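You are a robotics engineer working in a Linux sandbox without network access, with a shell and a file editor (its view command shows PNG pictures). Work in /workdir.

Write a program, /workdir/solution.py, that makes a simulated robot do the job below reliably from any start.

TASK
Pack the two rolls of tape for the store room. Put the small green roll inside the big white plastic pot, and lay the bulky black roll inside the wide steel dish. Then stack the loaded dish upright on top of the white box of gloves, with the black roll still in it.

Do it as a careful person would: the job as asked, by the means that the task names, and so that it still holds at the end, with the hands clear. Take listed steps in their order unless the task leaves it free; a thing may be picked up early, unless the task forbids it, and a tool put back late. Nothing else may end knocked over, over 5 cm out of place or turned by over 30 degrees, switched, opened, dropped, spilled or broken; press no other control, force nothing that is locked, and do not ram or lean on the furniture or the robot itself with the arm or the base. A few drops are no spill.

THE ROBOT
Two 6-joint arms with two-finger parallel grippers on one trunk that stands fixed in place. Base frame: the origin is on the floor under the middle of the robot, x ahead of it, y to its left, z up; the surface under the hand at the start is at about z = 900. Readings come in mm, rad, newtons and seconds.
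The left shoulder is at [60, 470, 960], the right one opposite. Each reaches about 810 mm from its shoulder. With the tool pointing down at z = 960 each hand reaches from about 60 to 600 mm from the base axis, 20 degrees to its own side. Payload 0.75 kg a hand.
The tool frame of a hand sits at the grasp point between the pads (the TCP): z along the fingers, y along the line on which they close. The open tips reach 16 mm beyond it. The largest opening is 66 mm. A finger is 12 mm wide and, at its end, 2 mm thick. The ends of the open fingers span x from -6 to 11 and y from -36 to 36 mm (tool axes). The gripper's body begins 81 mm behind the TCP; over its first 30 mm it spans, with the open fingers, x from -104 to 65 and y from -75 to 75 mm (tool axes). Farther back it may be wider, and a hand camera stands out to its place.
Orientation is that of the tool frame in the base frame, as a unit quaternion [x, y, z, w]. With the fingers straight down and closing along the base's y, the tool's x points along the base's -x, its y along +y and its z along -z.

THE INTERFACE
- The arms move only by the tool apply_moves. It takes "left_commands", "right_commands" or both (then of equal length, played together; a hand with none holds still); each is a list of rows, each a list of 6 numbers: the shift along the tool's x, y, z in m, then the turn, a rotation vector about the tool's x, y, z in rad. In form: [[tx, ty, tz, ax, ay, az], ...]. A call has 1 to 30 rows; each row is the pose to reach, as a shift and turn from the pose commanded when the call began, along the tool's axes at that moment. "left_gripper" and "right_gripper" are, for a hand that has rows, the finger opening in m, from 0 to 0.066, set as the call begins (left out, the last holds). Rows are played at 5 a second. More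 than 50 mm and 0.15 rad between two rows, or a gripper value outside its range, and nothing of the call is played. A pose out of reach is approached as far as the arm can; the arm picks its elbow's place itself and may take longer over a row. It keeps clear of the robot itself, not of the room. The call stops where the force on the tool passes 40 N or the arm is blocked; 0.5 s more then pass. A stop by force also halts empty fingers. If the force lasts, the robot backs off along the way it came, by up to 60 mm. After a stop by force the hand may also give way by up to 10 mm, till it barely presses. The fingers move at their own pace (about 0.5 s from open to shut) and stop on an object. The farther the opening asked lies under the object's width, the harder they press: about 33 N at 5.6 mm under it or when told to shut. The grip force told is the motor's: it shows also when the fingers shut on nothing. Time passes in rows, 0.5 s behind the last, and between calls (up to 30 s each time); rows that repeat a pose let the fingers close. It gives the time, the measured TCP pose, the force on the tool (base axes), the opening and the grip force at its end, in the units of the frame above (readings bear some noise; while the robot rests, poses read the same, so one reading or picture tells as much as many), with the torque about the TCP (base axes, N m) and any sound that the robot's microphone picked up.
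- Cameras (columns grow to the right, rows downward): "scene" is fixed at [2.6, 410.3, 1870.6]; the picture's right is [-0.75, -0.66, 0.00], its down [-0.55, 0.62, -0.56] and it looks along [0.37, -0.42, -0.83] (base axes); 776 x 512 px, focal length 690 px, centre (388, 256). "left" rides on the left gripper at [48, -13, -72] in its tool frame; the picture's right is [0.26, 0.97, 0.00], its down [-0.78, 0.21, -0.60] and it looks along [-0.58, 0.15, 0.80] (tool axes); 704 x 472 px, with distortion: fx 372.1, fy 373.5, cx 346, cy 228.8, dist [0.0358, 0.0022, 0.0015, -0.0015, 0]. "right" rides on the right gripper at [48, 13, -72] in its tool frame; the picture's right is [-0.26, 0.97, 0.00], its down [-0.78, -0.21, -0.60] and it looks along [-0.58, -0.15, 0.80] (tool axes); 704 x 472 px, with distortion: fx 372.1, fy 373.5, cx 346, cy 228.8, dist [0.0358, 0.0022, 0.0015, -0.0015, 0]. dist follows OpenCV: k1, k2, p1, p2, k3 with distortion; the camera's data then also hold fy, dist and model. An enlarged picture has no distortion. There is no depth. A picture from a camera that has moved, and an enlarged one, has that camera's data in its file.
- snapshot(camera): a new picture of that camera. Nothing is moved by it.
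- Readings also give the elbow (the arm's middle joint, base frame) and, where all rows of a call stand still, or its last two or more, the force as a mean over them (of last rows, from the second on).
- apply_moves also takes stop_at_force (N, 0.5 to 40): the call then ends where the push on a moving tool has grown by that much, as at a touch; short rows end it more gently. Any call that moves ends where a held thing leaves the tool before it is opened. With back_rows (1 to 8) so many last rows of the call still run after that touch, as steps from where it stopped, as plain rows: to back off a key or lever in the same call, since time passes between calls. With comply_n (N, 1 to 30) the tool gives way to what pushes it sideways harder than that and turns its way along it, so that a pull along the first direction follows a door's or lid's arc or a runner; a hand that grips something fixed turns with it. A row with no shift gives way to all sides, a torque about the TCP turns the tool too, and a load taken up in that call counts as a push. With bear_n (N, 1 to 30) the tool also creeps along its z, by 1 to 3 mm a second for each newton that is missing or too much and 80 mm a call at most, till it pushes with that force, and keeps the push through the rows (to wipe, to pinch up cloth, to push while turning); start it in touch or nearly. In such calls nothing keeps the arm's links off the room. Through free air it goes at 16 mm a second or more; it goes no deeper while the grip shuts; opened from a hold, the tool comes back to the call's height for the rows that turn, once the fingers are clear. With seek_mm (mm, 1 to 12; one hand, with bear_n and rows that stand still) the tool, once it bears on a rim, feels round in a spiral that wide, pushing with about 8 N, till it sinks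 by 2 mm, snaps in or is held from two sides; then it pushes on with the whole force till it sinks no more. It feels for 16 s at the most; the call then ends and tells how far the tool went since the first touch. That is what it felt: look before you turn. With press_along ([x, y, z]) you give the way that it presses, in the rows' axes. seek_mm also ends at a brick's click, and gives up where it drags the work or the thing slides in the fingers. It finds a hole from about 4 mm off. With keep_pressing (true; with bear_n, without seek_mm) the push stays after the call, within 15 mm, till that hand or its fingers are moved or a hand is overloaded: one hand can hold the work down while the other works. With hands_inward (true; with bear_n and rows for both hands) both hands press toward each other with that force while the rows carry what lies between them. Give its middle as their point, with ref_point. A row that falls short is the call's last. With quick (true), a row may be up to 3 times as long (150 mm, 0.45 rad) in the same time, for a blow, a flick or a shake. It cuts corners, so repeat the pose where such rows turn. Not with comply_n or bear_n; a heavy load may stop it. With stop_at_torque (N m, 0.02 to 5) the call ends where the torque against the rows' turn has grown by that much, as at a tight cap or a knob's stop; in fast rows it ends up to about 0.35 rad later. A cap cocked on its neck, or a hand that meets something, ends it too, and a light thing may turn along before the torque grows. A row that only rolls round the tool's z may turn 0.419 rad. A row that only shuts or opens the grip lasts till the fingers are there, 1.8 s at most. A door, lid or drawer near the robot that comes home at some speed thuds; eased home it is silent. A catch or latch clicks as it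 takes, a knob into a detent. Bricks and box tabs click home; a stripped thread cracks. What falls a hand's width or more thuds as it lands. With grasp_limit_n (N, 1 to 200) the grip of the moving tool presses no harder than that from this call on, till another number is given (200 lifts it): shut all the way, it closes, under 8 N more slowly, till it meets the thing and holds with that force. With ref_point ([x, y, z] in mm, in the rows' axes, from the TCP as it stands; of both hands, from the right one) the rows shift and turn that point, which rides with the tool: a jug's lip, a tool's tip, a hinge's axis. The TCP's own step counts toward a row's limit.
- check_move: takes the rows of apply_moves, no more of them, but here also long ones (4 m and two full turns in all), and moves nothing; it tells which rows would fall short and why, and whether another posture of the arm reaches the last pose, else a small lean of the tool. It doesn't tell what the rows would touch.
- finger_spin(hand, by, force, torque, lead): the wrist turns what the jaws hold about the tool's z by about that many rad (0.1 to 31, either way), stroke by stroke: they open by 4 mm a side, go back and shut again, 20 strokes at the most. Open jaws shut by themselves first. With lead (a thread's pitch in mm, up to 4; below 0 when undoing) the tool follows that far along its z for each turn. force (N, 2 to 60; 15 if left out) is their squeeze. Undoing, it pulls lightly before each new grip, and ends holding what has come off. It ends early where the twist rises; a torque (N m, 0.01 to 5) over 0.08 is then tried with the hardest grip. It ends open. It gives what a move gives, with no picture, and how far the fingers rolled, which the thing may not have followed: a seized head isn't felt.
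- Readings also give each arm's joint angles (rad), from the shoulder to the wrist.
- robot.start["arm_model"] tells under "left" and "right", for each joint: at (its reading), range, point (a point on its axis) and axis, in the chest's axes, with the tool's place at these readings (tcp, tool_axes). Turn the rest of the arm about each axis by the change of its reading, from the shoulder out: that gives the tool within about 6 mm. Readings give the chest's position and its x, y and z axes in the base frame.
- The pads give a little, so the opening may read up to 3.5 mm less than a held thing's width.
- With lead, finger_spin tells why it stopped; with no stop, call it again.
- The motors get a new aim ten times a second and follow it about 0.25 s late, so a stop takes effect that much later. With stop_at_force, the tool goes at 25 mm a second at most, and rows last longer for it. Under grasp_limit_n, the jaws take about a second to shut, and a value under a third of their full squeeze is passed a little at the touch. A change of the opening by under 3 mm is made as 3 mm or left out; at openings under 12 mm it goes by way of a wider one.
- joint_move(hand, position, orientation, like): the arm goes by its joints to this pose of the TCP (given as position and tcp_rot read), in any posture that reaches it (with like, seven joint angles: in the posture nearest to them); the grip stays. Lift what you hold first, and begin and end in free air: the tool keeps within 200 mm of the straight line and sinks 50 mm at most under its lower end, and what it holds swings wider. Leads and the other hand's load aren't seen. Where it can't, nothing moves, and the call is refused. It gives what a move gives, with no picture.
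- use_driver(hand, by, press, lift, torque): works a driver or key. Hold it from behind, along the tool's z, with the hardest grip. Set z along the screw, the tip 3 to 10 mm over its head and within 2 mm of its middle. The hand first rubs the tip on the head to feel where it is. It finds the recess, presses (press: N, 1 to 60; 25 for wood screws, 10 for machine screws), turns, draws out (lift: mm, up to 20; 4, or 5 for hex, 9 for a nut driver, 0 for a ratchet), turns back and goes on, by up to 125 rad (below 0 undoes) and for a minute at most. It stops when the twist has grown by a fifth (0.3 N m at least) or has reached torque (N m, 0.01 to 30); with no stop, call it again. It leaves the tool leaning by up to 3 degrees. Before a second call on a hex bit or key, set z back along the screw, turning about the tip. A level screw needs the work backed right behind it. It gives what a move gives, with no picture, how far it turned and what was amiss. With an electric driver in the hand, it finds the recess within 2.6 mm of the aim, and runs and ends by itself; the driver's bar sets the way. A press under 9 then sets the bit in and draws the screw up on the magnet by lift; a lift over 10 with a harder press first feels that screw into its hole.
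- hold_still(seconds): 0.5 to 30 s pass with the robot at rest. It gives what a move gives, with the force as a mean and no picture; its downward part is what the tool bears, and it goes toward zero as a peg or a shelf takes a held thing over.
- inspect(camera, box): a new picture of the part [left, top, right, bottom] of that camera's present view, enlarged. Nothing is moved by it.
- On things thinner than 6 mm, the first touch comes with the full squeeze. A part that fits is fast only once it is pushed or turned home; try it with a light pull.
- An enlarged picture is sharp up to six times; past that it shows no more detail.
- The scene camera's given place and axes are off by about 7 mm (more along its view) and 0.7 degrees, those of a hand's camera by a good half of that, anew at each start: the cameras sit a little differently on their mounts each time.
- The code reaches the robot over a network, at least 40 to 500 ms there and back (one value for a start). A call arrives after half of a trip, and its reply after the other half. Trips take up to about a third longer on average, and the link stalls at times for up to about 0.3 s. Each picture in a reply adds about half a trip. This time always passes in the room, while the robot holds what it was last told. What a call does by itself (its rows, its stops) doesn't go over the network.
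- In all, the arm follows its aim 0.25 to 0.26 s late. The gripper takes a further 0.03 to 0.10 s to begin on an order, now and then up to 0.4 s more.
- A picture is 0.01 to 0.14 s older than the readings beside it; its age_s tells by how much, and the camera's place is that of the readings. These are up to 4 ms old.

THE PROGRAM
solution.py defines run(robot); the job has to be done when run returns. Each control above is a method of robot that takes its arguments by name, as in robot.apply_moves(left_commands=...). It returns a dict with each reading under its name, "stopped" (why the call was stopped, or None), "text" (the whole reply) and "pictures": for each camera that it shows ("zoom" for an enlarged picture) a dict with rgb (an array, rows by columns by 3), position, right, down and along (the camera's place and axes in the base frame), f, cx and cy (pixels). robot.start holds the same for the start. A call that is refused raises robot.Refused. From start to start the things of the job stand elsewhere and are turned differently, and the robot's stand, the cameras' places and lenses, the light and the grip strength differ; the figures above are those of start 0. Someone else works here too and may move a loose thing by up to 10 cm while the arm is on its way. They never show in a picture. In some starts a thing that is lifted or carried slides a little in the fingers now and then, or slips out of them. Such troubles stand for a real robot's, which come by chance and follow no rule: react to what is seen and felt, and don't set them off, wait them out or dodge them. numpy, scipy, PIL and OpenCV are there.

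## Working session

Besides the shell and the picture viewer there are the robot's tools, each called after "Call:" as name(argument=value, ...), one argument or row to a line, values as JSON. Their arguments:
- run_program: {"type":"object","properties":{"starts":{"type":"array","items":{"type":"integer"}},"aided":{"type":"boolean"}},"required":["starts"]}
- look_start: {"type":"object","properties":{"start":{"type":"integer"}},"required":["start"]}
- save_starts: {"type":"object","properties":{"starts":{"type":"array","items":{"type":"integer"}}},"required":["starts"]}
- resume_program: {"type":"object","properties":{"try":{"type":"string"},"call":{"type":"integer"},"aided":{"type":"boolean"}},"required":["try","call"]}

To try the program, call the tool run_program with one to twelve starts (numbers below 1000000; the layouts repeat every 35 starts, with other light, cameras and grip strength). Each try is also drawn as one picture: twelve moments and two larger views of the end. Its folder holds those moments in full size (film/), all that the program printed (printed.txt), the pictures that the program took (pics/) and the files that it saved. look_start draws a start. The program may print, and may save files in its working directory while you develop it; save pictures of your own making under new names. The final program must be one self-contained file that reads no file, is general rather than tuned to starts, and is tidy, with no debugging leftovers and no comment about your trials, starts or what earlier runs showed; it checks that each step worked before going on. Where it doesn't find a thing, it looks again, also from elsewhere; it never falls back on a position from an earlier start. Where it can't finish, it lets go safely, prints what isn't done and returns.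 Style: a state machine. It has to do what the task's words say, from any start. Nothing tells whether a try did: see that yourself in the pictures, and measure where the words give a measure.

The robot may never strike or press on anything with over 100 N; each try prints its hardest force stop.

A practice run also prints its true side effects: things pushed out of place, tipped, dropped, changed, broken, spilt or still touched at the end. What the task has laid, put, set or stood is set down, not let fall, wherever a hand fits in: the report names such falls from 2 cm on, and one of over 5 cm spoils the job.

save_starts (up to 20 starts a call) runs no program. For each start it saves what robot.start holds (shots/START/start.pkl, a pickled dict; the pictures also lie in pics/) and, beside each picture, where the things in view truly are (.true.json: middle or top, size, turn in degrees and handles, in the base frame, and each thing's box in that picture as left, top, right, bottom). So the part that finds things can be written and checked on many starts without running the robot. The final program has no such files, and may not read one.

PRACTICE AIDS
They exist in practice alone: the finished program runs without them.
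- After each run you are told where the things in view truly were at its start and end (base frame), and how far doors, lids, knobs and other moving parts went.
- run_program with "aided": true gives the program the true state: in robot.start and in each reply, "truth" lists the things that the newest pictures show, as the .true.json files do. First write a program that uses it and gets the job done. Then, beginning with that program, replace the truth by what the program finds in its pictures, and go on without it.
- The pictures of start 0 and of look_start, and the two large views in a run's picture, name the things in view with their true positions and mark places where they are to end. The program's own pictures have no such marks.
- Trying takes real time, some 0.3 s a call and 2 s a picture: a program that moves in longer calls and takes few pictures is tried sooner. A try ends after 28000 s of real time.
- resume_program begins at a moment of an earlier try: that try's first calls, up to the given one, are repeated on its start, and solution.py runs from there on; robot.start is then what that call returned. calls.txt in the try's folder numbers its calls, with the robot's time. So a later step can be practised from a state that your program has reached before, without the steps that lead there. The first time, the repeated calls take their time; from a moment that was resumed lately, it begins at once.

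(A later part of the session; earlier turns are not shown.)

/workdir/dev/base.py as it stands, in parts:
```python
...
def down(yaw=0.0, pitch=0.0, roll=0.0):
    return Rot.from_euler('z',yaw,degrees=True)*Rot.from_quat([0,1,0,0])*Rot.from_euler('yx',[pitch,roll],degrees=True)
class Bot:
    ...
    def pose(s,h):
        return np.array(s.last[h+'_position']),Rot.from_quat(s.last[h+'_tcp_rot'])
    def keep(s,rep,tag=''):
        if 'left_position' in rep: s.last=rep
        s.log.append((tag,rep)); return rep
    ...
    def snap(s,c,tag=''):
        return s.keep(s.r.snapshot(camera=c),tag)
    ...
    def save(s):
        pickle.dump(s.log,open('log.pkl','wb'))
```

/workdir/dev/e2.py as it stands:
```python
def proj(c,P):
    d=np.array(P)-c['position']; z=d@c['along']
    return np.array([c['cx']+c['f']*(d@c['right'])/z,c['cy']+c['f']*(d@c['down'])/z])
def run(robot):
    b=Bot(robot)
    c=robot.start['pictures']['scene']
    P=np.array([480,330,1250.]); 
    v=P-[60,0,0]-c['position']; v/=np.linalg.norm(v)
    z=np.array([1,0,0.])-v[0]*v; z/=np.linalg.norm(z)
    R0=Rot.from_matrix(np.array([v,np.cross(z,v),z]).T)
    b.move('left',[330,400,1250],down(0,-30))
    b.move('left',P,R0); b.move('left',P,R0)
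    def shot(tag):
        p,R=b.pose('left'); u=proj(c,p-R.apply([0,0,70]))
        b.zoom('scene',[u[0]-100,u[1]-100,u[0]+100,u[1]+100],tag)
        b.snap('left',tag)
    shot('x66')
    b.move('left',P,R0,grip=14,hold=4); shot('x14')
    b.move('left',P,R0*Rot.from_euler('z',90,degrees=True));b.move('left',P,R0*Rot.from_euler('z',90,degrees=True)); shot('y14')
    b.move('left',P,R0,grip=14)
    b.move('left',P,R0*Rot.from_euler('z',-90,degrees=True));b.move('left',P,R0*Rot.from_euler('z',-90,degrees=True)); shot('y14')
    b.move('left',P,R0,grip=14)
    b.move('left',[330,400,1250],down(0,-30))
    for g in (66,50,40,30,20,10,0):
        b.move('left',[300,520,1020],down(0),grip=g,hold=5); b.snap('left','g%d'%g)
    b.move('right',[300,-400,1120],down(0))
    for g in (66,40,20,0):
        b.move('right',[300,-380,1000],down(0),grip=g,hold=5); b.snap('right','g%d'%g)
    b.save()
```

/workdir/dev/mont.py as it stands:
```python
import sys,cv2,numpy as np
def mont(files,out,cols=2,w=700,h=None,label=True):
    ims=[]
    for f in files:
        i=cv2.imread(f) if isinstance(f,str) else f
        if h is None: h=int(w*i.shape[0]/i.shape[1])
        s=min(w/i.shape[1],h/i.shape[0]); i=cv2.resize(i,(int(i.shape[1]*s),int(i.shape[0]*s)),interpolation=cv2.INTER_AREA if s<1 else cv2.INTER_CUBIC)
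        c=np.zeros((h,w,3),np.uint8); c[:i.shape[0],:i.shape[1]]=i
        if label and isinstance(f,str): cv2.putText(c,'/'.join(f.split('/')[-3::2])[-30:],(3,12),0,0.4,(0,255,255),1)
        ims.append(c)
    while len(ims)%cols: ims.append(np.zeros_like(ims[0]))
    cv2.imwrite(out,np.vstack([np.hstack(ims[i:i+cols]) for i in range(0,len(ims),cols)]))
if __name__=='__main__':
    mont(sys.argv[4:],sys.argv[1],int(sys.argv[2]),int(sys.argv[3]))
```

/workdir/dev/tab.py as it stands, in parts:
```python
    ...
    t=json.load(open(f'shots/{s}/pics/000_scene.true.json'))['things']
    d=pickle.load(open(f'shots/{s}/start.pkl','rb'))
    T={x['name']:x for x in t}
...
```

Call:
run_program(
  starts=[1],
  aided=true,
)

```text
start 1: the program ran to its end; ended at 55 s after 42 calls; force stops 0; side effects: none; picture: runs/004_start1/film.png
truly, at the start (base frame, mm): insulating tape middle [596.0, 307.0, 909.0], turned 6.0 degrees; waste water pot middle [446.0, 262.0, 965.0], turned -7.0 degrees; duct tape middle [297.0, -221.0, 924.0], turned -43.0 degrees; parts dish top [361.0, -14.0, 914.0], turned 124.0 degrees; steel parts dish middle [361.0, -14.0, 921.0], turned 124.0 degrees; box of nitrile gloves middle [540.0, 70.0, 933.0], turned -90.0 degrees; coarse filter middle [565.0, -455.0, 950.0], turned -99.0 degrees; beaker middle [550.0, 400.0, 947.0], turned -90.0 degrees; absolute filter middle [545.0, -360.0, 950.0], turned -86.0 degrees; salt pot middle [570.0, 510.0, 930.0], turned -90.0 degrees; weighing dish middle [530.0, 615.0, 912.0], turned -90.0 degrees; clogged filter middle [570.0, -270.0, 950.0], turned -77.0 degrees; flask of salt water middle [690.0, 390.0, 972.0], turned -90.0 degrees; memory card middle [530.0,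 -180.0, 902.0], turned -78.0 degrees
truly, at the end (base frame, mm): insulating tape middle [596.0, 307.0, 909.0], turned 6.0 degrees; waste water pot middle [446.0, 262.0, 965.0], turned -7.0 degrees; duct tape middle [297.0, -221.0, 924.0], turned -43.0 degrees; parts dish top [361.0, -14.0, 914.0], turned 124.0 degrees; steel parts dish middle [361.0, -14.0, 921.0], turned 124.0 degrees; box of nitrile gloves middle [540.0, 70.0, 933.0], turned -90.0 degrees; absolute filter middle [545.0, -360.0, 950.0], turned -86.0 degrees; weighing dish middle [530.0, 615.0, 912.0], turned -90.0 degrees; coarse filter middle [565.0, -455.0, 950.0], turned -99.0 degrees; salt pot middle [570.0, 510.0, 930.0], turned -90.0 degrees; beaker middle [550.0, 400.0, 947.0], turned -90.0 degrees; clogged filter middle [570.0, -270.0, 950.0], turned -77.0 degrees; memory card middle [530.0, -180.0, 902.0], turned -78.0 degrees; top drawer middle [477.0, -150.0, 777.0], slid to 0.0 (shut 0.0, open 475.0); stirring spoon middle [590.0, 760.0, 907.0], turned -83.0 degrees; memory card middle [620.0, -165.0, 902.0], turned -107.0 degrees
truly, parts that move: cleaner spray trigger turns from 0 (shut) to 20 (open) degrees: -0 at the start, -0 to -0 on the way, -0 at the end; generator head turns from 0 (shut) to 100 (open) degrees: -0 at the start, -0 to -0 on the way, -0 at the end; lab balance tare button slides from 0 (shut) to 2 (open) mm: -0 at the start, -0 to -0 on the way, -0 at the end; top drawer slides from 0 (shut) to 475 (open) mm: 0 at the start, 0 to 0 on the way, 0 at the end
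.5 -3.1] [ 0.2  0.4 -0.4] F [1.4, -1.6, 1.5] T [-0.27, -0.36, 0.11] gap 14.1 0.1 None []
 left t 14.1 to [ 480.  330. 1250.] err [ 1.1 -1.4 -4.2] [ 0.6  0.6 -0.2] F [-0.1, 0.3, 0.2] T [0.06, 0.02, -0.04] gap 14.1 0.1 None []
 left t 18.3 to [ 480.  330. 1250.] err [ 1.4  1.7 -2.5] [0.1 0.2 0.5] F [0.7, 0.3, -2.7] T [-0.03, -0.26, 0.05] gap 14.1 0.0 None []
 left t 20.4 to [ 480.  330. 1250.] err [ 1.  -0.8 -3.9] [45.2 -8.9 20.2] F [-1.2, -0.1, -5.1] T [-0.1, -0.02, 0.09] gap 14.1 0.0 None []
 left t 21.3 to [ 480.  330. 1250.] err [ 0.6 -1.5 -3.5] [44.9 -8.9 20.1] F [1.5, -0.4, -3.9] T [0.19, 0.1, -0.02] gap 14.1 0.2 None []
 left t 23.9 to [ 480.  330. 1250.] err [ 0.  -2.9 -2. ] [-0.9  0.6 -0.3] F [1.3, -2.8, -3.7] T [-0.08, 0.18, -0.04] gap 14.1 0.1 None []
 left t 27.3 to [ 330  400 1250] err [-5.8  1.9  5.8] [-0.7 -1.5  0. ] F [-7.1, 1.1, -14.9] T [-0.09, -0.46, 0.01] gap 14.1 0.1 None []
 left t 30.8 to [ 300  520 1020] err [1.5 0.7 3.9] [ 0.  -0.5  0.1] F [-0.7, -0.4, 6.7] T [-0.05, 0.28, 0.03] gap 65.8 0.0 None []
 left t 33.0 to [ 300  520 1020] err [ 0.6  0.7 -0.2] [-0.1  0.1  0.1] F [-0.5, 0.5, 3.6] T [0.0, -0.16, -0.02] gap 49.7 0.1 None []
 left t 35.1 to [ 300  520 1020] err [ 0.4  0.3 -0.7] [-0.1  0.2  0.1] F [0.8, 1.4, 3.8] T [0.01, 0.04, -0.02] gap 39.6 0.1 None []
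 left t 37.2 to [ 300  520 1020] err [ 0.   0.3 -1.7] [ 0.2  0.3 -0.2] F [3.2, 1.5, 5.2] T [-0.14, 0.29, 0.03] gap 29.7 0.1 None []
 left t 39.3 to [ 300  520 1020] err [-0.2  0.2 -1.9] [ 0.2  0.3 -0.2] F [5.8, 0.9, 2.8] T [0.07, 0.15, -0.01] gap 19.8 0.1 None []
 left t 41.4 to [ 300  520 1020] err [-0.4 -0.9 -1.6] [-0.3  0.2  0.1] F [9.3, 0.5, 0.2] T [0.06, 0.1, -0.01] gap 9.5 0.1 None []
 left t 43.5 to [ 300  520 1020] err [-0.4  0.1 -1.5] [-0.2  0.2  0.1] F [2.6, 1.6, -4.9] T [-0.02, -0.36, 0.0] gap 0.0 20.3 None []
 right t 45.3 to [ 300 -400 1120] err [1.2 1.5 0.9] [-0.2  0.  -0.1] F [4.8, 0.9, 7.9] T [-0.01, 0.44, 0.07] gap 66.0 0.2 None []
 right t 48.0 to [ 300 -380 1000] err [-0.2 -1.3  2.3] [ 0.2 -0.7  0.3] F [1.0, -1.2, 6.8] T [-0.25, 0.38, 0.04] gap 66.0 0.1 None []
 right t 50.1 to [ 300 -380 1000] err [-0.3  0.2 -1.7] [-0.1  0.  -0.1] F [-2.7, -1.2, 3.4] T [-0.18, 0.11, 0.07] gap 40.0 0.2 None []
 right t 52.2 to [ 300 -380 1000] err [-1.3 -0.1 -1.9] [-0.2  0.3 -0.1] F [-7.4, -3.8, -4.3] T [0.14, -0.4, 0.04] gap 20.0 0.0 None []
 right t 54.3 to [ 300 -380 1000] err [-0.9  0.4 -1.1] [ 0.   0.3 -0.1] F [-9.4, -1.8, -6.2] T [0.01, -0.4, -0.03] gap 0.0 22.6 None []
```

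```bash
cd /workdir; ls runs/004_start1/pics/*.png | xargs -n1 basename | tr '\n' ' '; python3 dev/mont.py view/a.png 2 776 runs/004_start1/pics/*_zoom.png
```

```text
000_left.png 000_right.png 000_scene.png 005_zoom.png 006_left.png 008_zoom.png 009_left.png 013_zoom.png 014_left.png 019_zoom.png 020_left.png 026_left.png 028_left.png 030_left.png 033_left.png 035_left.png 037_left.png 040_left.png 043_right.png 046_right.png 048_right.png 050_right.png 
```

View /workdir/view/a.png

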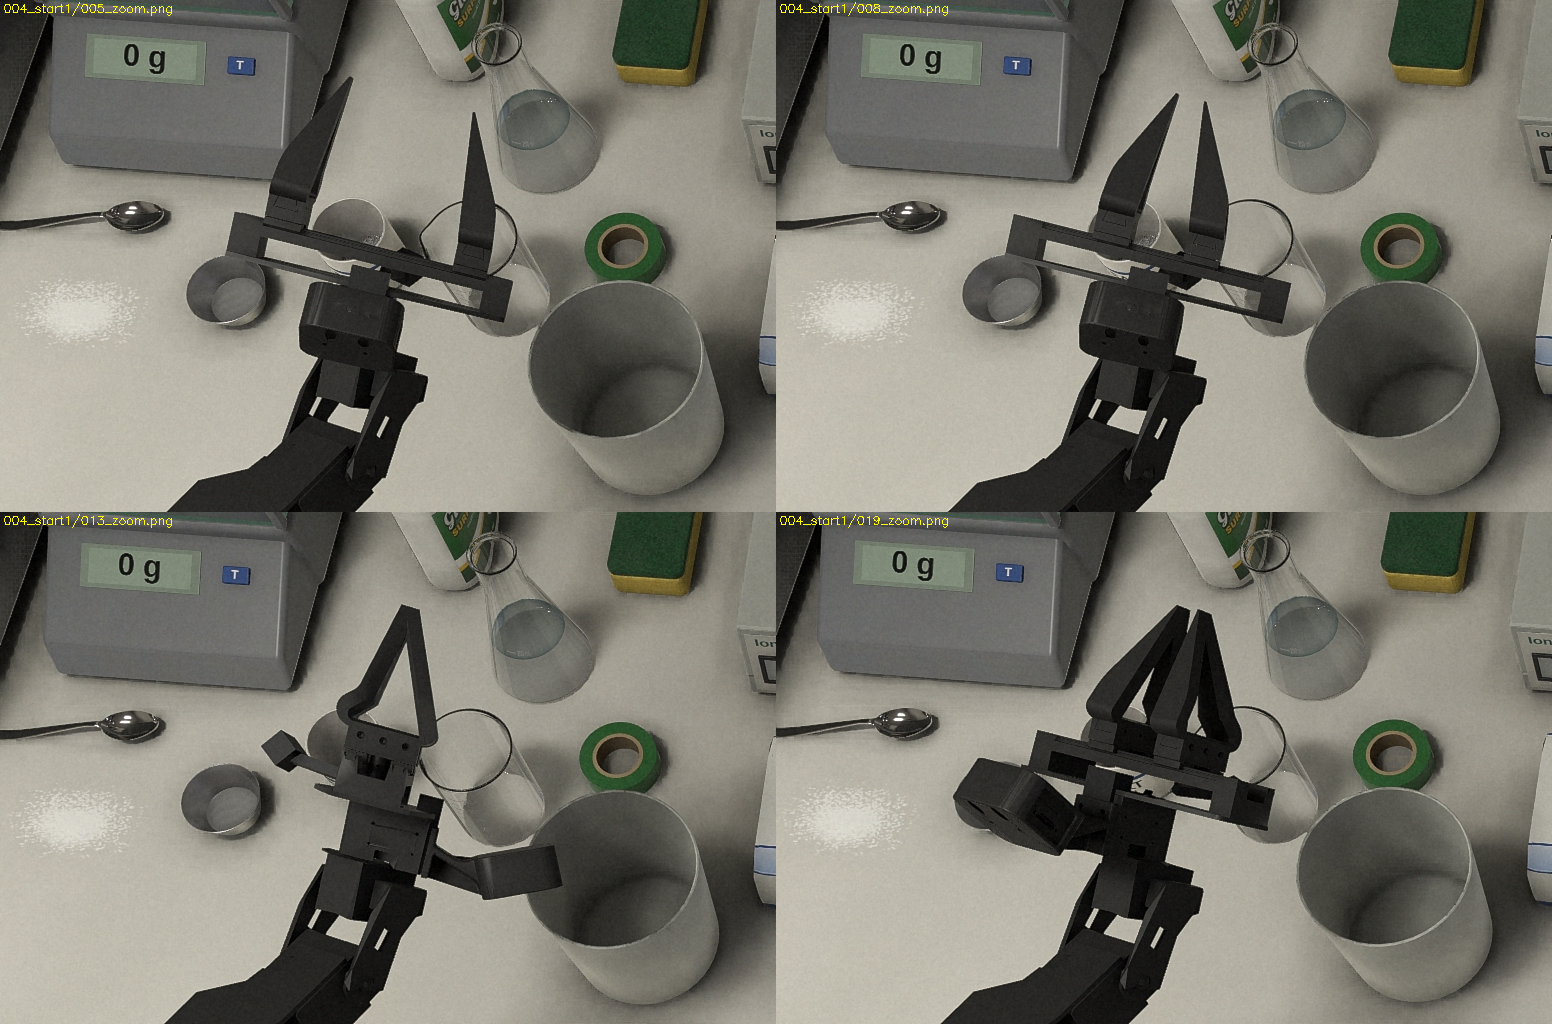

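```bash
cd /workdir; cat > dev/g1.py <<'E'
import pickle,numpy as np,cv2
from scipy.spatial.transform import Rotation as Rot
L=pickle.load(open('runs/004_start1/log.pkl','rb'))
out=[]
last=None
for tag,r in L:
    if 'left_position' in r: last=r
    if 'zoom' in r['pictures'] and len(out)<3:
        c=r['pictures']['zoom']; p=np.array(last['left_position']);R=Rot.from_quat(last['left_tcp_rot'])
        print(c['f'],p)
        s=4
        u,v=np.meshgrid((np.arange(200*s)/s-100) if tag[0]=='x' else (np.arange(200*s)/s-120),np.arange(200*s)/s-170)
        Q=np.stack([0*u,u,v],-1) if tag[0]=='x' else np.stack([u,0*u,v],-1)
        P=R.apply(Q.reshape(-1,3))+p-c['position']
        z=P@c['along']; X=c['cx']+c['f']*(P@c['right'])/z;Y=c['cy']+c['f']*(P@c['down'])/z
        im=cv2.remap(c['rgb'][...,::-1].copy(),X.reshape(u.shape).astype('f'),Y.reshape(u.shape).astype('f'),cv2.INTER_CUBIC)
        im=(255*(im/255)**0.6).astype(np.uint8)
        for k in range(0,200,10):
            cv2.line(im,(k*s,0),(k*s,800),(0,200,255) if k%50==0 else (0,120,0),1);cv2.line(im,(0,k*s),(800,k*s),(0,200,255) if k%50==20 else (0,120,0),1)
            cv2.putText(im,str(int(u[0,k*s])),(k*s,10),0,0.35,(0,0,255));cv2.putText(im,str(int(v[k*s,0])),(0,k*s),0,0.35,(0,0,255))
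        out.append(im)
cv2.imwrite('view/a.png',np.hstack(out[1:]))
E
python3 dev/g1.py; python3 dev/mont.py view/b.png 3 520 runs/004_start1/pics/0{26,30,35,40}_left.png runs/004_start1/pics/0{43,50}_right.png
```

```text
1504.3 [ 480.3  330.8 1252.7]
1504.3 [ 481.1  331.5 1248.8]
1504.3 [ 481.1  328.6 1245.8]
```

View /workdir/view/a.png

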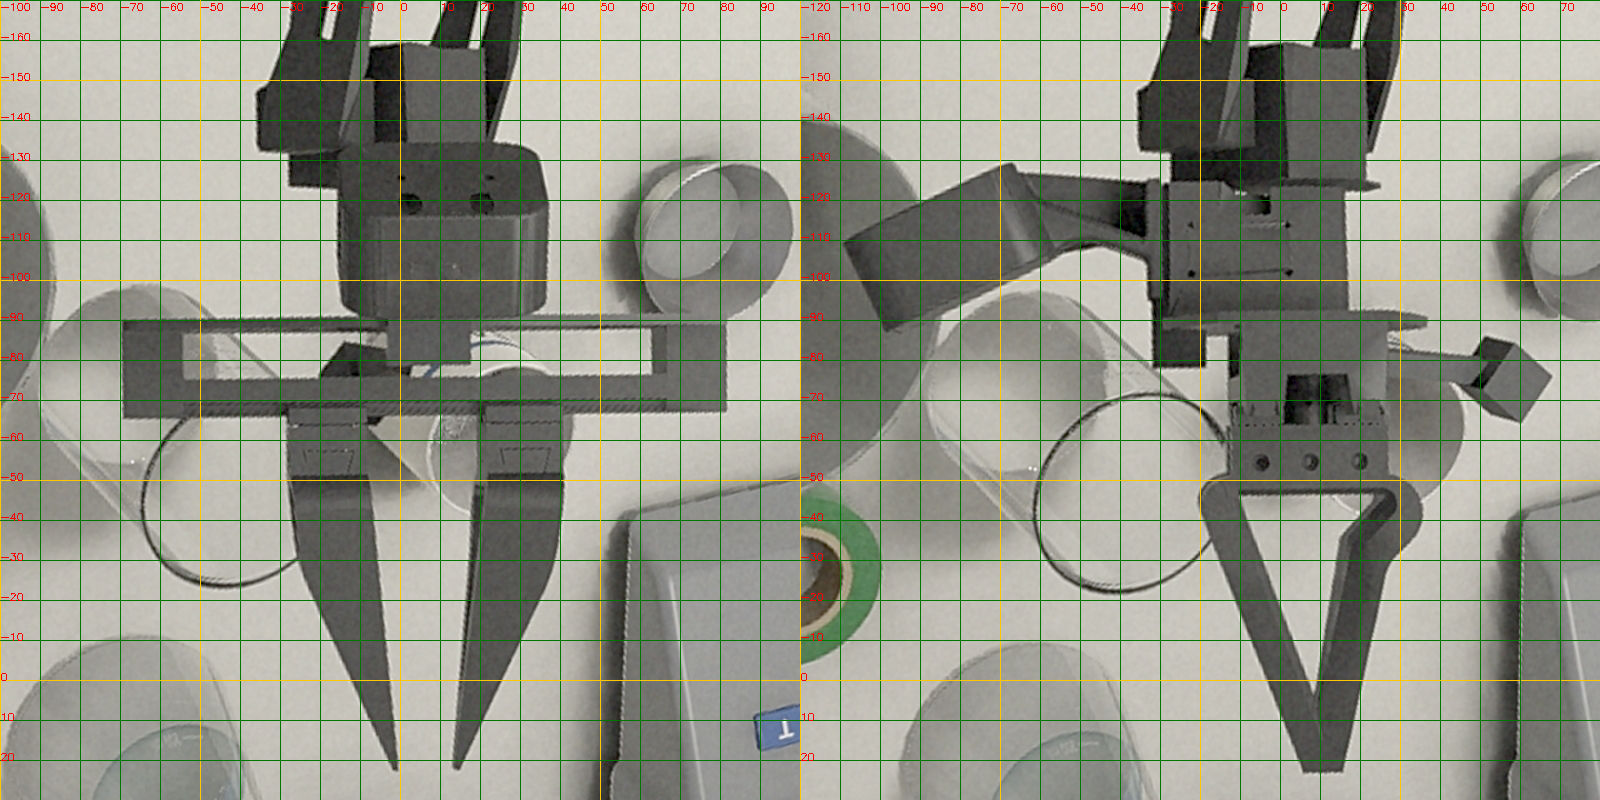

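View /workdir/view/b.png

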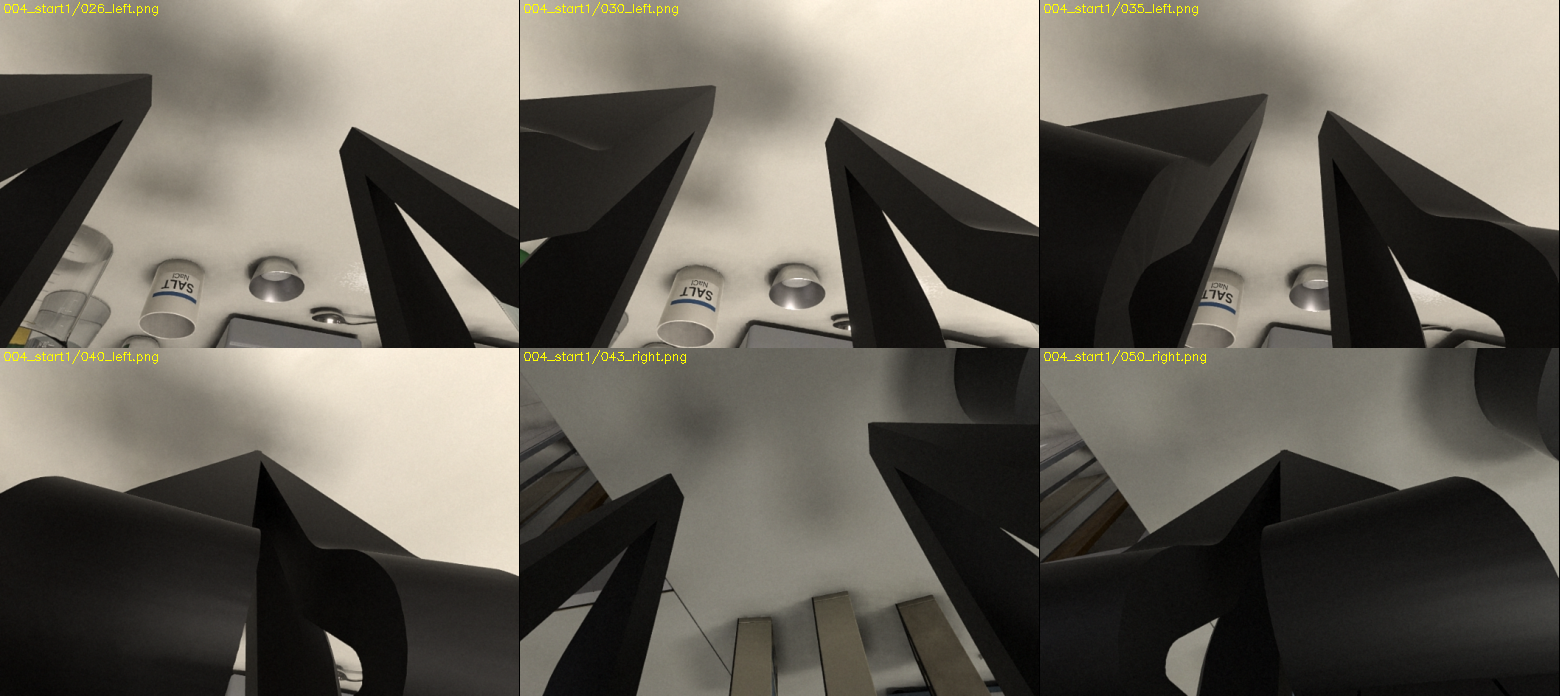

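```bash
cd /workdir; cat > dev/e3.py <<'E'
def run(robot):
    b=Bot(robot); h='right'
    C=[np.array([300,-470,1158.]),down(0)]
    def go(p,R=None,step=30,hold=1,tag='',**kw):
        if R is None:R=C[1]
        d=C[1].inv().apply(np.array(p,float)-C[0]); w=(C[1].inv()*R).as_rotvec()
        n=int(max(1,np.ceil(np.linalg.norm(d)/step),np.ceil(np.linalg.norm(w)/0.12)))
        rows=[list(d*(i+1)/n/1000)+list(w*(i+1)/n) for i in range(n)]; rows+=[rows[-1]]*hold
        rep=b.keep(robot.apply_moves(right_commands=rows,**kw)); C[0]=np.array(p,float);C[1]=R
        p1,R1=b.pose(h)
        print(tag,rep['t'],p,step,'err',np.round(p1-p,1),np.round((R1*R.inv()).as_rotvec(degrees=True),1),'F',rep[h+'_ft_force'],rep['stopped'])
        return rep
    def still(s):
        rep=b.keep(robot.hold_still(seconds=s)); p1,R1=b.pose(h)
        print('  still',rep['t'],'err',np.round(p1-C[0],1),'F',rep[h+'_ft_force'])
    go([400,-150,1060]); still(2)
    for st in (30,10,3):
        go([400,-150,1010],step=st); still(1.5)
        go([400,-150,1060],step=st); still(1.5)
    go([400,-150,1000],step=10)
    for k in range(1,5): go([400,-150,1000-3*k])
    for k in range(1,5): go([400,-150,988+3*k])
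    for k in range(1,5): go([400+3*k,-150,1000])
    for k in range(1,5): go([412-3*k,-150,1000])
    go([430,-170,960],step=10)
    for f in (3,6,12):
        p,R=b.pose(h)
        rows=[[0,0,0.004*(i+1),0,0,0] for i in range(16)]
        rep=b.keep(robot.apply_moves(right_commands=rows,right_gripper=0.03,stop_at_force=f)); print(f,rep['t'],rep['stopped'],rep['right_position'],rep['right_ft_force'])
        rep=b.keep(robot.hold_still(seconds=1)); print('   ',rep['right_position'],rep['right_ft_force'])
        b.snap('right','touch')
        rep=b.keep(robot.apply_moves(right_commands=[[0,0,0,0,0,0]]*2)); print('   ',rep['right_position'],rep['right_ft_force'])
        rep=b.keep(robot.apply_moves(right_commands=[[0,0,-0.01*(i+1),0,0,0] for i in range(4)])); print('   ',rep['right_position'],rep['right_ft_force'])
    print(rep['text'])
    rows=[[0,0,0,0,0,0]]*10
    rep=b.keep(robot.apply_moves(right_commands=rows,bear_n=4)); print(rep['t'],rep['stopped'],rep['right_position'],rep['right_ft_force'])
    rep=b.keep(robot.apply_moves(right_commands=rows,bear_n=4)); print(rep['text'])
    rep=b.keep(robot.apply_moves(right_commands=[[0,0,-0.01*(i+1),0,0,0] for i in range(8)])); print('   ',rep['right_position'],rep['right_ft_force'])
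    print(robot.check_move(right_commands=[[-0.4,0.3,0,0,0,0]]))
    b.save()
E
cat dev/base.py dev/e3.py > solution.py
```

```text
(no output)
```

Call:
run_program(
  starts=[1],
  aided=true,
)

```text
start 1: the program ran to its end; ended at 83 s after 51 calls; force stops 0; side effects: none; picture: runs/005_start1/film.png
truly, at the start (base frame, mm): insulating tape middle [596.0, 307.0, 909.0], turned 6.0 degrees; waste water pot middle [446.0, 262.0, 965.0], turned -7.0 degrees; duct tape middle [297.0, -221.0, 924.0], turned -43.0 degrees; parts dish top [361.0, -14.0, 914.0], turned 124.0 degrees; steel parts dish middle [361.0, -14.0, 921.0], turned 124.0 degrees; box of nitrile gloves middle [540.0, 70.0, 933.0], turned -90.0 degrees; coarse filter middle [565.0, -455.0, 950.0], turned -99.0 degrees; beaker middle [550.0, 400.0, 947.0], turned -90.0 degrees; absolute filter middle [545.0, -360.0, 950.0], turned -86.0 degrees; salt pot middle [570.0, 510.0, 930.0], turned -90.0 degrees; weighing dish middle [530.0, 615.0, 912.0], turned -90.0 degrees; clogged filter middle [570.0, -270.0, 950.0], turned -77.0 degrees; flask of salt water middle [690.0, 390.0, 972.0], turned -90.0 degrees; memory card middle [530.0, -180.0, 902.0], turned -78.0 degrees
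truly, at the end (base frame, mm): insulating tape middle [596.0, 307.0, 909.0], turned 6.0 degrees; waste water pot middle [446.0, 262.0, 965.0], turned -7.0 degrees; duct tape middle [297.0, -221.0, 924.0], turned -43.0 degrees; parts dish top [361.0, -14.0, 914.0], turned 124.0 degrees; steel parts dish middle [361.0, -14.0, 921.0], turned 124.0 degrees; box of nitrile gloves middle [540.0, 70.0, 933.0], turned -90.0 degrees; memory card middle [530.0, -180.0, 902.0], turned -78.0 degrees; clogged filter middle [570.0, -270.0, 950.0], turned -77.0 degrees; memory card middle [620.0, -165.0, 902.0], turned -107.0 degrees; absolute filter middle [545.0, -360.0, 950.0], turned -86.0 degrees; top drawer middle [477.0, -150.0, 777.0], slid to 0.0 (shut 0.0, open 475.0); rubber stamp middle [630.0, -40.0, 939.0], turned -90.0 degrees; fan speed dial middle [698.0, -262.0, 962.0], turned to -120.0 degrees (shut -120.0, open 120.0); fan switch middle [704.0, -128.0, 936.0], turned to -12.0 degrees (shut -12.0, open 12.0); coarse filter middle [565.0, -455.0, 950.0], turned -99.0 degrees; generator switch middle [664.0, 46.0, 951.0], turned to -12.0 degrees (shut -12.0, open 12.0)
truly, parts that move: top drawer slides from 0 (shut) to 475 (open) mm: 0 at the start, 0 to 0 on the way, 0 at the end; fan switch turns from -12 (shut) to 12 (open) degrees: -12 at the start, -12 to -12 on the way, -12 at the end; fan speed dial turns from -120 (shut) to 120 (open) degrees: -120 at the start, -120 to -120 on the way, -120 at the end; generator switch turns from -12 (shut) to 12 (open) degrees: -12 at the start, -12 to -12 on the way, -12 at the end; second drawer slides from 0 (shut) to 475 (open) mm: 0 at the start, 0 to 0 on the way, 0 at the end
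62.0, 62.0, 19.0], 'yaw': 6.0, 'tilt': 0, 'foot_top_z': [900.0, 919.0]}, {'name': 'waste water pot', 'centre': [446.0, 262.0, 965.0], 'size': [124.0, 121.0, 130.0], 'yaw': -7.0, 'tilt': 0, 'foot_top_z': [900.0, 1030.0]}, {'name': 'duct tape', 'centre': [297.0, -221.0, 924.0], 'size': [115.0, 115.0, 48.0], 'yaw': -43.0, 'tilt': 0, 'foot_top_z': [900.0, 948.0]}, {'name': 'parts dish', 'top': [361.0, -14.0, 914.0], 'size': [94.0, 94.0], 'yaw': 124.0}, {'name': 'steel parts dish', 'centre': [361.0, -14.0, 921.0], 'size': [150.0, 146.0, 42.0], 'yaw': 124.0, 'tilt': 0, 'foot_top_z': [900.0, 942.0]}, {'name': 'box of nitrile gloves', 'centre': [540.0, 70.0, 933.0], 'size': [215.0, 122.0, 66.0], 'yaw': -90.0, 'tilt': 0, 'foot_top_z': [900.0, 966.0]}, {'name': 'memory card', 'centre': [530.0, -180.0, 902.0], 'size': [54.0, 64.0, 5.0], 'yaw': -78.0, 'tilt': 0, 'foot_top_z': [900.0, 905.0]}, {'name': 'clogged filter', 'centre': [570.0, -270.0, 950.0], 'size': [36.0, 120.0, 100.0], 'yaw': -77.0, 'tilt': 0, 'foot_top_z': [900.0, 1000.0]}, {'name': 'memory card', 'centre': [620.0, -165.0, 902.0], 'size': [54.0, 64.0, 5.0], 'yaw': -107.0, 'tilt': 0, 'foot_top_z': [900.0, 905.0]}, {'name': 'absolute filter', 'centre': [545.0, -360.0, 950.0], 'size': [36.0, 120.0, 100.0], 'yaw': -86.0, 'tilt': 0, 'foot_top_z': [900.0, 1000.0]}, {'name': 'top drawer', 'centre': [477.0, -150.0, 777.0], 'handles': [[232.0, -150.0, 795.0]], 'moves': 'slides', 'axis': [-1.0, 0.0, 0.0], 'now': 0.0, 'shut_open': [0.0, 475.0]}, {'name': 'rubber stamp', 'centre': [630.0, -40.0, 939.0], 'size': [62.0, 32.0, 78.0], 'yaw': -90.0, 'tilt': 0, 'foot_top_z': [900.0, 978.0], 'handles': [[630.0, -40.0, 961.0]]}, {'name': 'fan speed dial', 'centre': [698.0, -262.0, 962.0], 'handles': [[696.0, -262.0, 962.0]], 'moves': 'turns',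 'axis': [1.0, 0.0, 0.0], 'pivot': [709.0, -262.0, 962.0], 'now': -120.0, 'shut_open': [-120.0, 120.0]}, {'name': 'fan switch', 'centre': [704.0, -128.0, 936.0], 'handles': [[700.0, -128.0, 935.0]], 'moves': 'turns', 'axis': [0.0, 1.0, 0.0], 'pivot': [708.0, -128.0, 937.0], 'now': -12.0, 'shut_open': [-12.0, 12.0]}, {'name': 'coarse filter', 'centre': [565.0, -455.0, 950.0], 'size': [36.0, 120.0, 100.0], 'yaw': -99.0, 'tilt': 0, 'foot_top_z': [900.0, 1000.0]}, {'name': 'generator switch', 'centre': [664.0, 46.0, 951.0], 'handles': [[660.0, 46.0, 950.0]], 'moves': 'turns', 'axis': [0.0, 1.0, 0.0], 'pivot': [668.0, 46.0, 952.0], 'now': -12.0, 'shut_open': [-12.0, 12.0]}], 'pictures': {}}
```

```bash
cd /workdir; d=$(ls -d runs/* | tail -1); grep -v "^left\|^chest\|elbow\|joint" $d/printed.txt | cut -c1-500
```

```text
 3.2 [400, -150, 1060] 30 err [ 0.9 -2.5 -3.7] [-0.5  0.3 -0.2] F [-15.4, -14.8, -10.9] None
  still 5.9 err [ 1.  -2.2 -3.4] F [-13.0, -12.7, -8.0]
 7.2 [400, -150, 1010] 30 err [ 2.4 -0.7 -2.4] [-0.6  0.5 -0.1] F [5.4, 5.3, 6.1] None
  still 9.3 err [ 2.2 -0.7 -3. ] F [5.0, 3.3, 5.7]
 10.6 [400, -150, 1060] 30 err [ 1.2 -1.5 -1. ] [-0.6  0.3 -0.1] F [-15.6, -14.7, -10.3] None
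  still 12.8 err [ 1.3 -1.3 -0.8] F [-13.8, -11.6, -8.3]
 14.7 [400, -150, 1010] 10 err [ 2.4 -0.5 -5.3] [-1.   0.8 -0.1] F [9.0, 7.9, 6.5] None
  still 16.9 err [ 2.4 -0.7 -5.6] F [6.3, 7.1, 4.3]
 18.8 [400, -150, 1060] 10 err [ 1.6 -1.1 -2.5] [-0.6  0.3 -0.2] F [-15.5, -15.5, -10.0] None
  still 20.9 err [ 1.7 -0.8 -2.3] F [-12.8, -13.2, -8.8]
 25.2 [400, -150, 1010] 3 err [ 2.4 -0.5 -6.1] [-1.1  0.8 -0.1] F [9.4, 7.8, 7.0] None
  still 27.4 err [ 2.2 -0.6 -6.4] F [8.0, 7.1, 4.8]
 31.7 [400, -150, 1060] 3 err [ 1.2 -1.  -3.8] [-0.7  0.5 -0.1] F [-14.8, -14.1, -10.6] None
  still 33.9 err [ 1.3 -0.8 -3.4] F [-11.9, -11.6, -8.1]
 35.9 [400, -150, 1000] 10 err [ 2.2 -0.2 -5.6] [-1.   0.8 -0.1] F [9.7, 8.2, 6.1] None
 37.0 [400, -150, 997] 30 err [ 1.8 -0.4 -5.5] [-1.   0.8 -0.1] F [8.2, 8.1, 5.9] None
 38.1 [400, -150, 994] 30 err [ 1.8 -0.7 -5.7] [-1.   0.8 -0.1] F [8.5, 8.8, 4.9] None
 39.1 [400, -150, 991] 30 err [ 1.7 -0.8 -5.4] [-1.   0.8 -0.1] F [7.9, 7.6, 6.0] None
 40.2 [400, -150, 988] 30 err [ 2.1 -0.5 -3.7] [-0.8  0.6 -0.1] F [6.1, 6.6, 3.8] None
 41.3 [400, -150, 991] 30 err [ 2.  -0.6 -6.9] [-0.9  0.7 -0.1] F [-5.0, -3.7, -4.4] None
 42.4 [400, -150, 994] 30 err [ 0.8 -1.4 -8.7] [-1.1  0.9 -0.1] F [-8.3, -8.1, -7.5] None
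 43.5 [400, -150, 997] 30 err [ 1.3 -1.3 -9. ] [-1.1  1.  -0.1] F [-9.4, -8.2, -7.2] None
 44.6 [400, -150, 1000] 30 err [  0.8  -1.5 -10.1] [-1.1  1.  -0.1] F [-7.0, -7.7, -7.1] None
 45.7 [403, -150, 1000] 30 err [-0.1 -1.6 -7.5] [-1.   0.8 -0.2] F [-10.2, -8.4, -6.6] None
 46.7 [406, -150, 1000] 30 err [-0.6 -1.3 -3.2] [-0.7  0.5 -0.2] F [-13.8, -12.2, -6.5] None
 47.8 [409, -150, 1000] 30 err [-0.4 -0.7 -1.4] [-0.6  0.3 -0.2] F [-14.4, -13.0, -6.5] None
 48.9 [412, -150, 1000] 30 err [-0.6 -0.8 -2.3] [-0.6  0.3 -0.2] F [-16.6, -13.8, -6.1] None
 50.0 [409, -150, 1000] 30 err [ 2.5 -0.9 -2.3] [-0.6  0.3 -0.2] F [3.1, 3.2, 4.9] None
 51.0 [406, -150, 1000] 30 err [ 3.1 -1.3 -5.7] [-0.9  0.7 -0.2] F [9.3, 6.6, 6.3] None
 52.1 [403, -150, 1000] 30 err [ 2.8 -0.9 -9.8] [-1.3  1.1 -0.2] F [12.8, 10.6, 4.0] None
 53.2 [400, -150, 1000] 30 err [  3.3  -1.5 -13.9] [-1.6  1.5 -0.2] F [15.0, 13.5, 4.3] None
 55.3 [430, -170, 960] 10 err [ 0.9 -0.6  3.1] [-0.3  0.1 -0.2] F [1.6, 2.2, 7.2] None
3 58.8 stopped in row 14 (right hand): the force on the tool changed by as much as was asked; the commanded pose now lies on the row's line, as far along as the tool got [431.3, -171.2, 915.7] [-6.7, -3.8, -2.3]
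    [430.2, -172.4, 915.9] [-6.9, -7.1, -4.0]
    [430.3, -172.3, 916.1] [-8.3, -5.2, -2.8]
    [430.3, -172.0, 942.1] [-1.1, -0.3, -7.8]
6 64.4 stopped in row 2 (right hand): the force on the tool changed by as much as was asked; the commanded pose now lies on the row's line, as far along as the tool got [431.2, -171.6, 941.2] [9.9, 8.7, 3.3]
    [430.7, -171.5, 936.7] [13.7, 11.3, 2.7]
    [430.6, -171.6, 936.6] [12.7, 10.3, 1.5]
    [430.9, -171.5, 966.3] [0.0, -0.2, -9.0]
12 70.2 stopped in row 3 (right hand): the force on the tool changed by as much as was asked; the commanded pose now lies on the row's line, as far along as the tool got [432.0, -170.7, 965.1] [11.0, 8.9, 5.0]
    [431.8, -170.9, 960.4] [14.0, 12.9, 2.7]
    [431.7, -171.0, 960.4] [13.0, 11.5, 1.7]
    [432.5, -170.4, 993.4] [-1.1, -1.0, -7.6]
t: 74.7
right_position: [432.5, -170.4, 993.4]
right_tcp_rot: [0.003, 1.0, -0.017, -0.017]
right_ft_force: [-1.1, -1.0, -7.6]
right_wrist_torque: [0.24, -0.38, -0.01]
right_finger_gap: 29.9
right_grip_force: 0.0
77.4 None [432.0, -170.7, 969.7] [12.9, 11.0, 2.4]
t: 80.1
right_position: [432.2, -170.9, 948.8]
right_tcp_rot: [0.004, 1.0, -0.009, -0.007]
right_ft_force: [8.8, 8.0, 4.8]
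right_mean force: [11.5, 9.57, 3.59]
right_wrist_torque: [-0.3, 0.32, -0.01]
right_finger_gap: 29.9
right_grip_force: 0.0
    [432.5, -170.4, 1017.0] [-2.3, -2.5, -8.2]
{'stopped': None, 'text': 'right hand would fall short: row 1 (row 1: the arm is stretched; short by 438.0 mm and 0.0 rad; no clear posture reaches the last pose from here)', 'right hand would fall short': 'row 1 (row 1: the arm is stretched; short by 438.0 mm and 0.0 rad; no clear posture reaches the last pose from here)', 'truth': [{'name': 'insulating tape', 'centre': [596.0, 307.0, 909.0], 'size': [62.0, 62.0, 19.0], 'yaw': 6.0, 'tilt': 0, 'foot_top_z': [900.0, 919.0]}, {'name': 'waste water
```

```bash
cd /workdir; cat > dev/g2.py <<'E'
import pickle,numpy as np,cv2,sys
sys.path.insert(0,'dev')
from mont import mont
out=[]
for f in ['runs/004_start1/pics/026_left.png','runs/004_start1/pics/033_left.png']:
    im=cv2.imread(f); im=(255*(im/255)**0.45).astype(np.uint8)
    im=cv2.resize(im,None,fx=1.1,fy=1.1,interpolation=cv2.INTER_CUBIC)
    for k in range(0,704,50):
        cv2.putText(im,str(k),(int(k*1.1),10),0,0.35,(0,0,255)); cv2.putText(im,str(k),(0,int(k*1.1)),0,0.35,(0,0,255))
        for j in range(0,472,50): cv2.circle(im,(int(k*1.1),int(j*1.1)),1,(0,0,255),-1)
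    out.append(im)
cv2.imwrite('view/a.png',np.hstack(out))
for s in range(0,35,3):
    d=pickle.load(open(f'shots/{s}/start.pkl','rb'))
    for h in ('left','right'):
        p=d['pictures'][h]; print(s,h,p['rgb'].shape,p['f'],p['fy'],p['cx'],p['cy'],p['dist'],p['model'],d[h+'_finger_gap'])
E
python3 dev/g2.py | awk 'NR%2==1'
```

```text
0 left (472, 704, 3) 372.1 373.5 346.0 228.8 [ 0.0358  0.0022  0.0015 -0.0015  0.    ] radial 66.1
3 left (472, 704, 3) 372.1 373.5 346.0 228.8 [ 0.0358  0.0022  0.0015 -0.0015  0.    ] radial 66.0
6 left (472, 704, 3) 372.1 373.5 346.0 228.8 [ 0.0358  0.0022  0.0015 -0.0015  0.    ] radial 66.1
9 left (472, 704, 3) 372.1 373.5 346.0 228.8 [ 0.0358  0.0022  0.0015 -0.0015  0.    ] radial 66.0
12 left (472, 704, 3) 372.1 373.5 346.0 228.8 [ 0.0358  0.0022  0.0015 -0.0015  0.    ] radial 65.9
15 left (472, 704, 3) 372.1 373.5 346.0 228.8 [ 0.0358  0.0022  0.0015 -0.0015  0.    ] radial 66.0
18 left (472, 704, 3) 372.1 373.5 346.0 228.8 [ 0.0358  0.0022  0.0015 -0.0015  0.    ] radial 66.0
21 left (472, 704, 3) 372.1 373.5 346.0 228.8 [ 0.0358  0.0022  0.0015 -0.0015  0.    ] radial 65.9
24 left (472, 704, 3) 372.1 373.5 346.0 228.8 [ 0.0358  0.0022  0.0015 -0.0015  0.    ] radial 66.0
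27 left (472, 704, 3) 372.1 373.5 346.0 228.8 [ 0.0358  0.0022  0.0015 -0.0015  0.    ] radial 66.0
30 left (472, 704, 3) 372.1 373.5 346.0 228.8 [ 0.0358  0.0022  0.0015 -0.0015  0.    ] radial 66.1
33 left (472, 704, 3) 372.1 373.5 346.0 228.8 [ 0.0358  0.0022  0.0015 -0.0015  0.    ] radial 65.9
```

View /workdir/view/a.png

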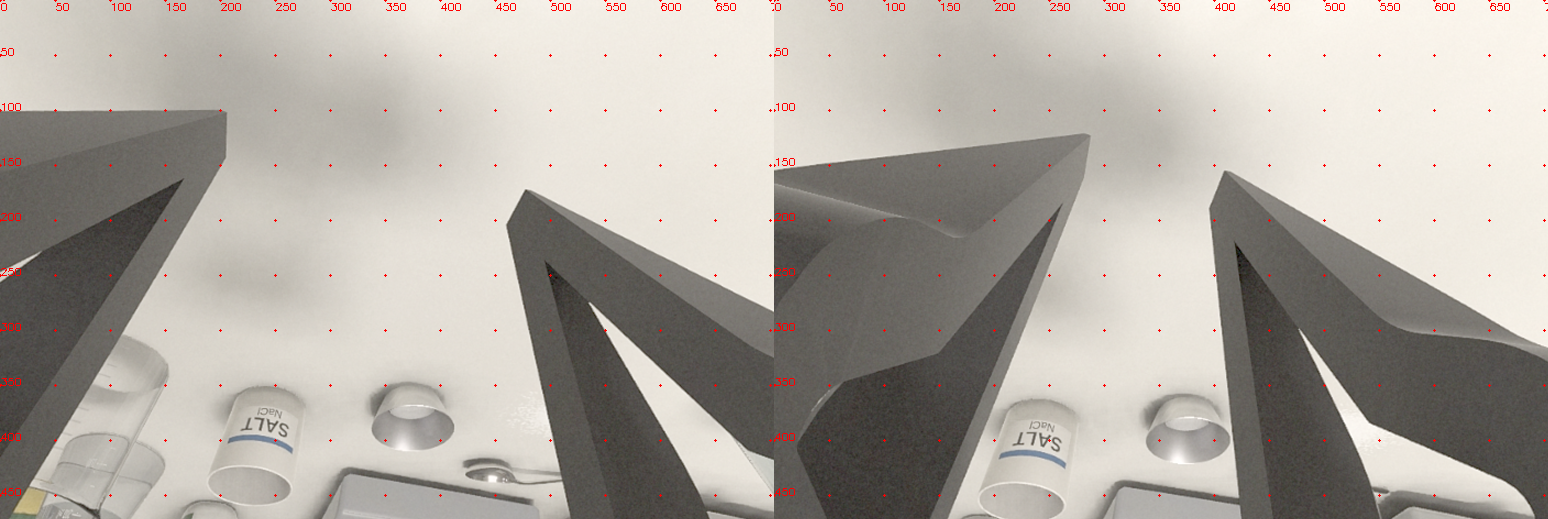

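```bash
cd /workdir; cat > dev/g3.py <<'E'
import pickle,numpy as np,cv2,sys
from scipy.spatial.transform import Rotation as Rot
from scipy.optimize import least_squares
from scipy.ndimage import map_coordinates
def prj(p,Q):
    x=Q[...,0]/Q[...,2];y=Q[...,1]/Q[...,2];k1,k2,p1,p2,k3=p['dist'];r=x*x+y*y;g=1+k1*r+k2*r*r
    return np.stack([p['cx']+p['f']*(x*g+2*p1*x*y+p2*(r+2*x*x)),p['cy']+p['fy']*(y*g+p1*(r+2*y*y)+2*p2*x*y)],-1)
data=[];mounts={'left':[],'right':[]}
for s in range(35):
    d=pickle.load(open(f'shots/{s}/start.pkl','rb'))
    for h in ('left','right'):
        p=d['pictures'][h];R=Rot.from_quat(d[h+'_tcp_rot'])
        mounts[h].append(np.r_[R.inv().apply(p['position']-np.array(d[h+'_position'])),R.inv().apply([p['right'],p['down'],p['along']]).ravel()])
        data.append([(s,h),p,d[h+'_finger_gap']])
M={h:np.mean(v,0) for h,v in mounts.items()}
for h in M: print(h,M[h].round(4),np.std(mounts[h],0)[:3])
for tag,r in pickle.load(open('runs/004_start1/log.pkl','rb')):
    for h in M:
        if h+'_finger_gap' in r and 'last' not in r: gap=dict(left=r['left_finger_gap'],right=r['right_finger_gap'])
        if tag[:1]=='g' and h in r['pictures'] and gap[h]>25: data.append([(1,h),r['pictures'][h],gap[h]])
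keys=sorted({d[0] for d in data})
# xa xb  cx cy  dx dy  ya yd
m=np.array([8,-2,-27,7,19,24,0,1.5]); E={k:np.zeros(6) for k in keys}
def lines(m,g):
    out=[]
    for s in (-1,1):
        f=lambda x,y,z:np.array([x,s*(g/2+y),z])
        A,B,C,D,A2=f(m[0],m[6],16),f(m[1],m[6],16),f(m[2],m[3],-50),f(m[4],m[5],-30),f(m[0],m[7],16)
        for a,b,t in ((A2,D,np.linspace(.05,.6,12)),(B,A,np.linspace(.2,.8,6)),(C,B,np.linspace(.45,.95,12))):
            out.append((a,b,t,s))
    return out
def pts(m,e,h,p,g):
    ax=M[h][3:].reshape(3,3)@Rot.from_rotvec(e[3:]).as_matrix().T; o=M[h][:3]+e[:3]
    U=[];N=[]
    for a,b,t,s in lines(m,g):
        P=a+t[:,None]*(b-a); u=prj(p,(P-o)@ax.T); v=prj(p,(P+0.01*(b-a)-o)@ax.T)-u
        n=s*np.c_[v[:,1],-v[:,0]]; U.append(u);N.append(n/np.linalg.norm(n,axis=1)[:,None])
    return np.vstack(U),np.vstack(N)
for it,reach in enumerate((40,25,12,6,4)):
    obs=[]
    for k,p,g in data:
        U,N=pts(m,E[k],k[1],p,g); im=cv2.GaussianBlur(p['rgb'].astype('f').mean(2),(0,0),0.8)
        t=np.arange(-reach,reach+.1,.25); S=U[:,None]+t[:,None]*N[:,None]
        v=map_coordinates(im,[S[...,1],S[...,0]],order=1,mode='nearest'); gr=v[:,8:]-v[:,:-8]
        sc=gr*(v[:,:-8]<(90)); j=sc.argmax(1); ok=sc.max(1)>20
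        obs.append((U+t[4:-4][j][:,None]*N,N,ok))
    def one(m,e,i):
        k,p,g=data[i];U,_=pts(m,e,k[1],p,g);return (((U-obs[i][0])*obs[i][1]).sum(1))*obs[i][2]
    def res(x):
        e=x[8:].reshape(-1,6)
        return np.concatenate([one(x[:8],e[keys.index(d[0])],i) for i,d in enumerate(data)]+[(e/[2.5,2.5,2.5,.005,.005,.005]).ravel()*.5])
    sp=np.zeros((60*len(data)+6*len(keys),8+6*len(keys)),bool); sp[:60*len(data),:8]=1
    for i,d in enumerate(data): j=keys.index(d[0]); sp[60*i:60*i+60,8+6*j:14+6*j]=1
    sp[60*len(data):,8:]=np.eye(6*len(keys))
    r=least_squares(res,np.r_[m,np.ravel([E[k] for k in keys])],jac_sparsity=sp,loss='soft_l1',f_scale=1,x_scale='jac',max_nfev=40)
    m=r.x[:8];e=r.x[8:].reshape(-1,6);E=dict(zip(keys,e))
    print(m.round(2),np.median(abs(r.fun)),np.mean([o[2].mean() for o in obs]))
for h in M:
    e=np.array([E[k] for k in keys if k[1]==h]);print(h,e.mean(0).round(3),e.std(0).round(3),abs(e).max(0).round(3))
E
time python3 dev/g3.py
```

```text
left [ 4.82842e+01 -1.28625e+01 -7.28554e+01  2.55900e-01  9.66700e-01
  1.00000e-04 -7.75600e-01  2.05300e-01 -5.96900e-01 -5.77100e-01
  1.52700e-01  8.02300e-01] [0.29752608 0.23389822 0.18831923]
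right [ 4.82994e+01  1.29716e+01 -7.10897e+01 -2.56100e-01  9.66600e-01
 -3.00000e-04 -7.75400e-01 -2.05600e-01 -5.97100e-01 -5.77200e-01
 -1.52700e-01  8.02200e-01] [0.73759564 0.60107241 0.38603361]
[  8.54  -1.23 -25.3    6.48  17.21  23.99   0.     2.6 ] 0.2542338931191298 0.9460526315789475
[ 8.420e+00 -1.380e+00 -2.461e+01  6.210e+00  1.757e+01  2.260e+01
  1.000e-02  2.320e+00] 0.19293594613873735 0.9530701754385965
[  8.25  -1.39 -24.6    6.24  17.74  22.15  -0.     2.8 ] 0.17501806456275304 0.937061403508772
[ 8.180e+00 -1.400e+00 -2.457e+01  6.210e+00  1.783e+01  2.186e+01
 -1.000e-02  2.950e+00] 0.1735032730318863 0.9230263157894738
[  8.22  -1.42 -24.57   6.23  17.8   21.9   -0.     2.76] 0.16300391232773384 0.9149122807017546
left [ 0.26  -0.356  0.744 -0.001  0.001 -0.   ] [3.219e+00 2.262e+00 3.365e+00 3.000e-03 4.000e-03 4.000e-03] [8.428e+00 5.982e+00 7.886e+00 7.000e-03 1.100e-02 9.000e-03]
right [-2.520e-01  8.000e-02 -2.074e+00  1.000e-03 -0.000e+00 -2.000e-03] [3.122 2.906 4.094 0.011 0.007 0.018] [ 6.78   8.291 10.02   0.04   0.033  0.077]
real	0m58.442s
user	0m58.055s
sys	0m0.336s
```

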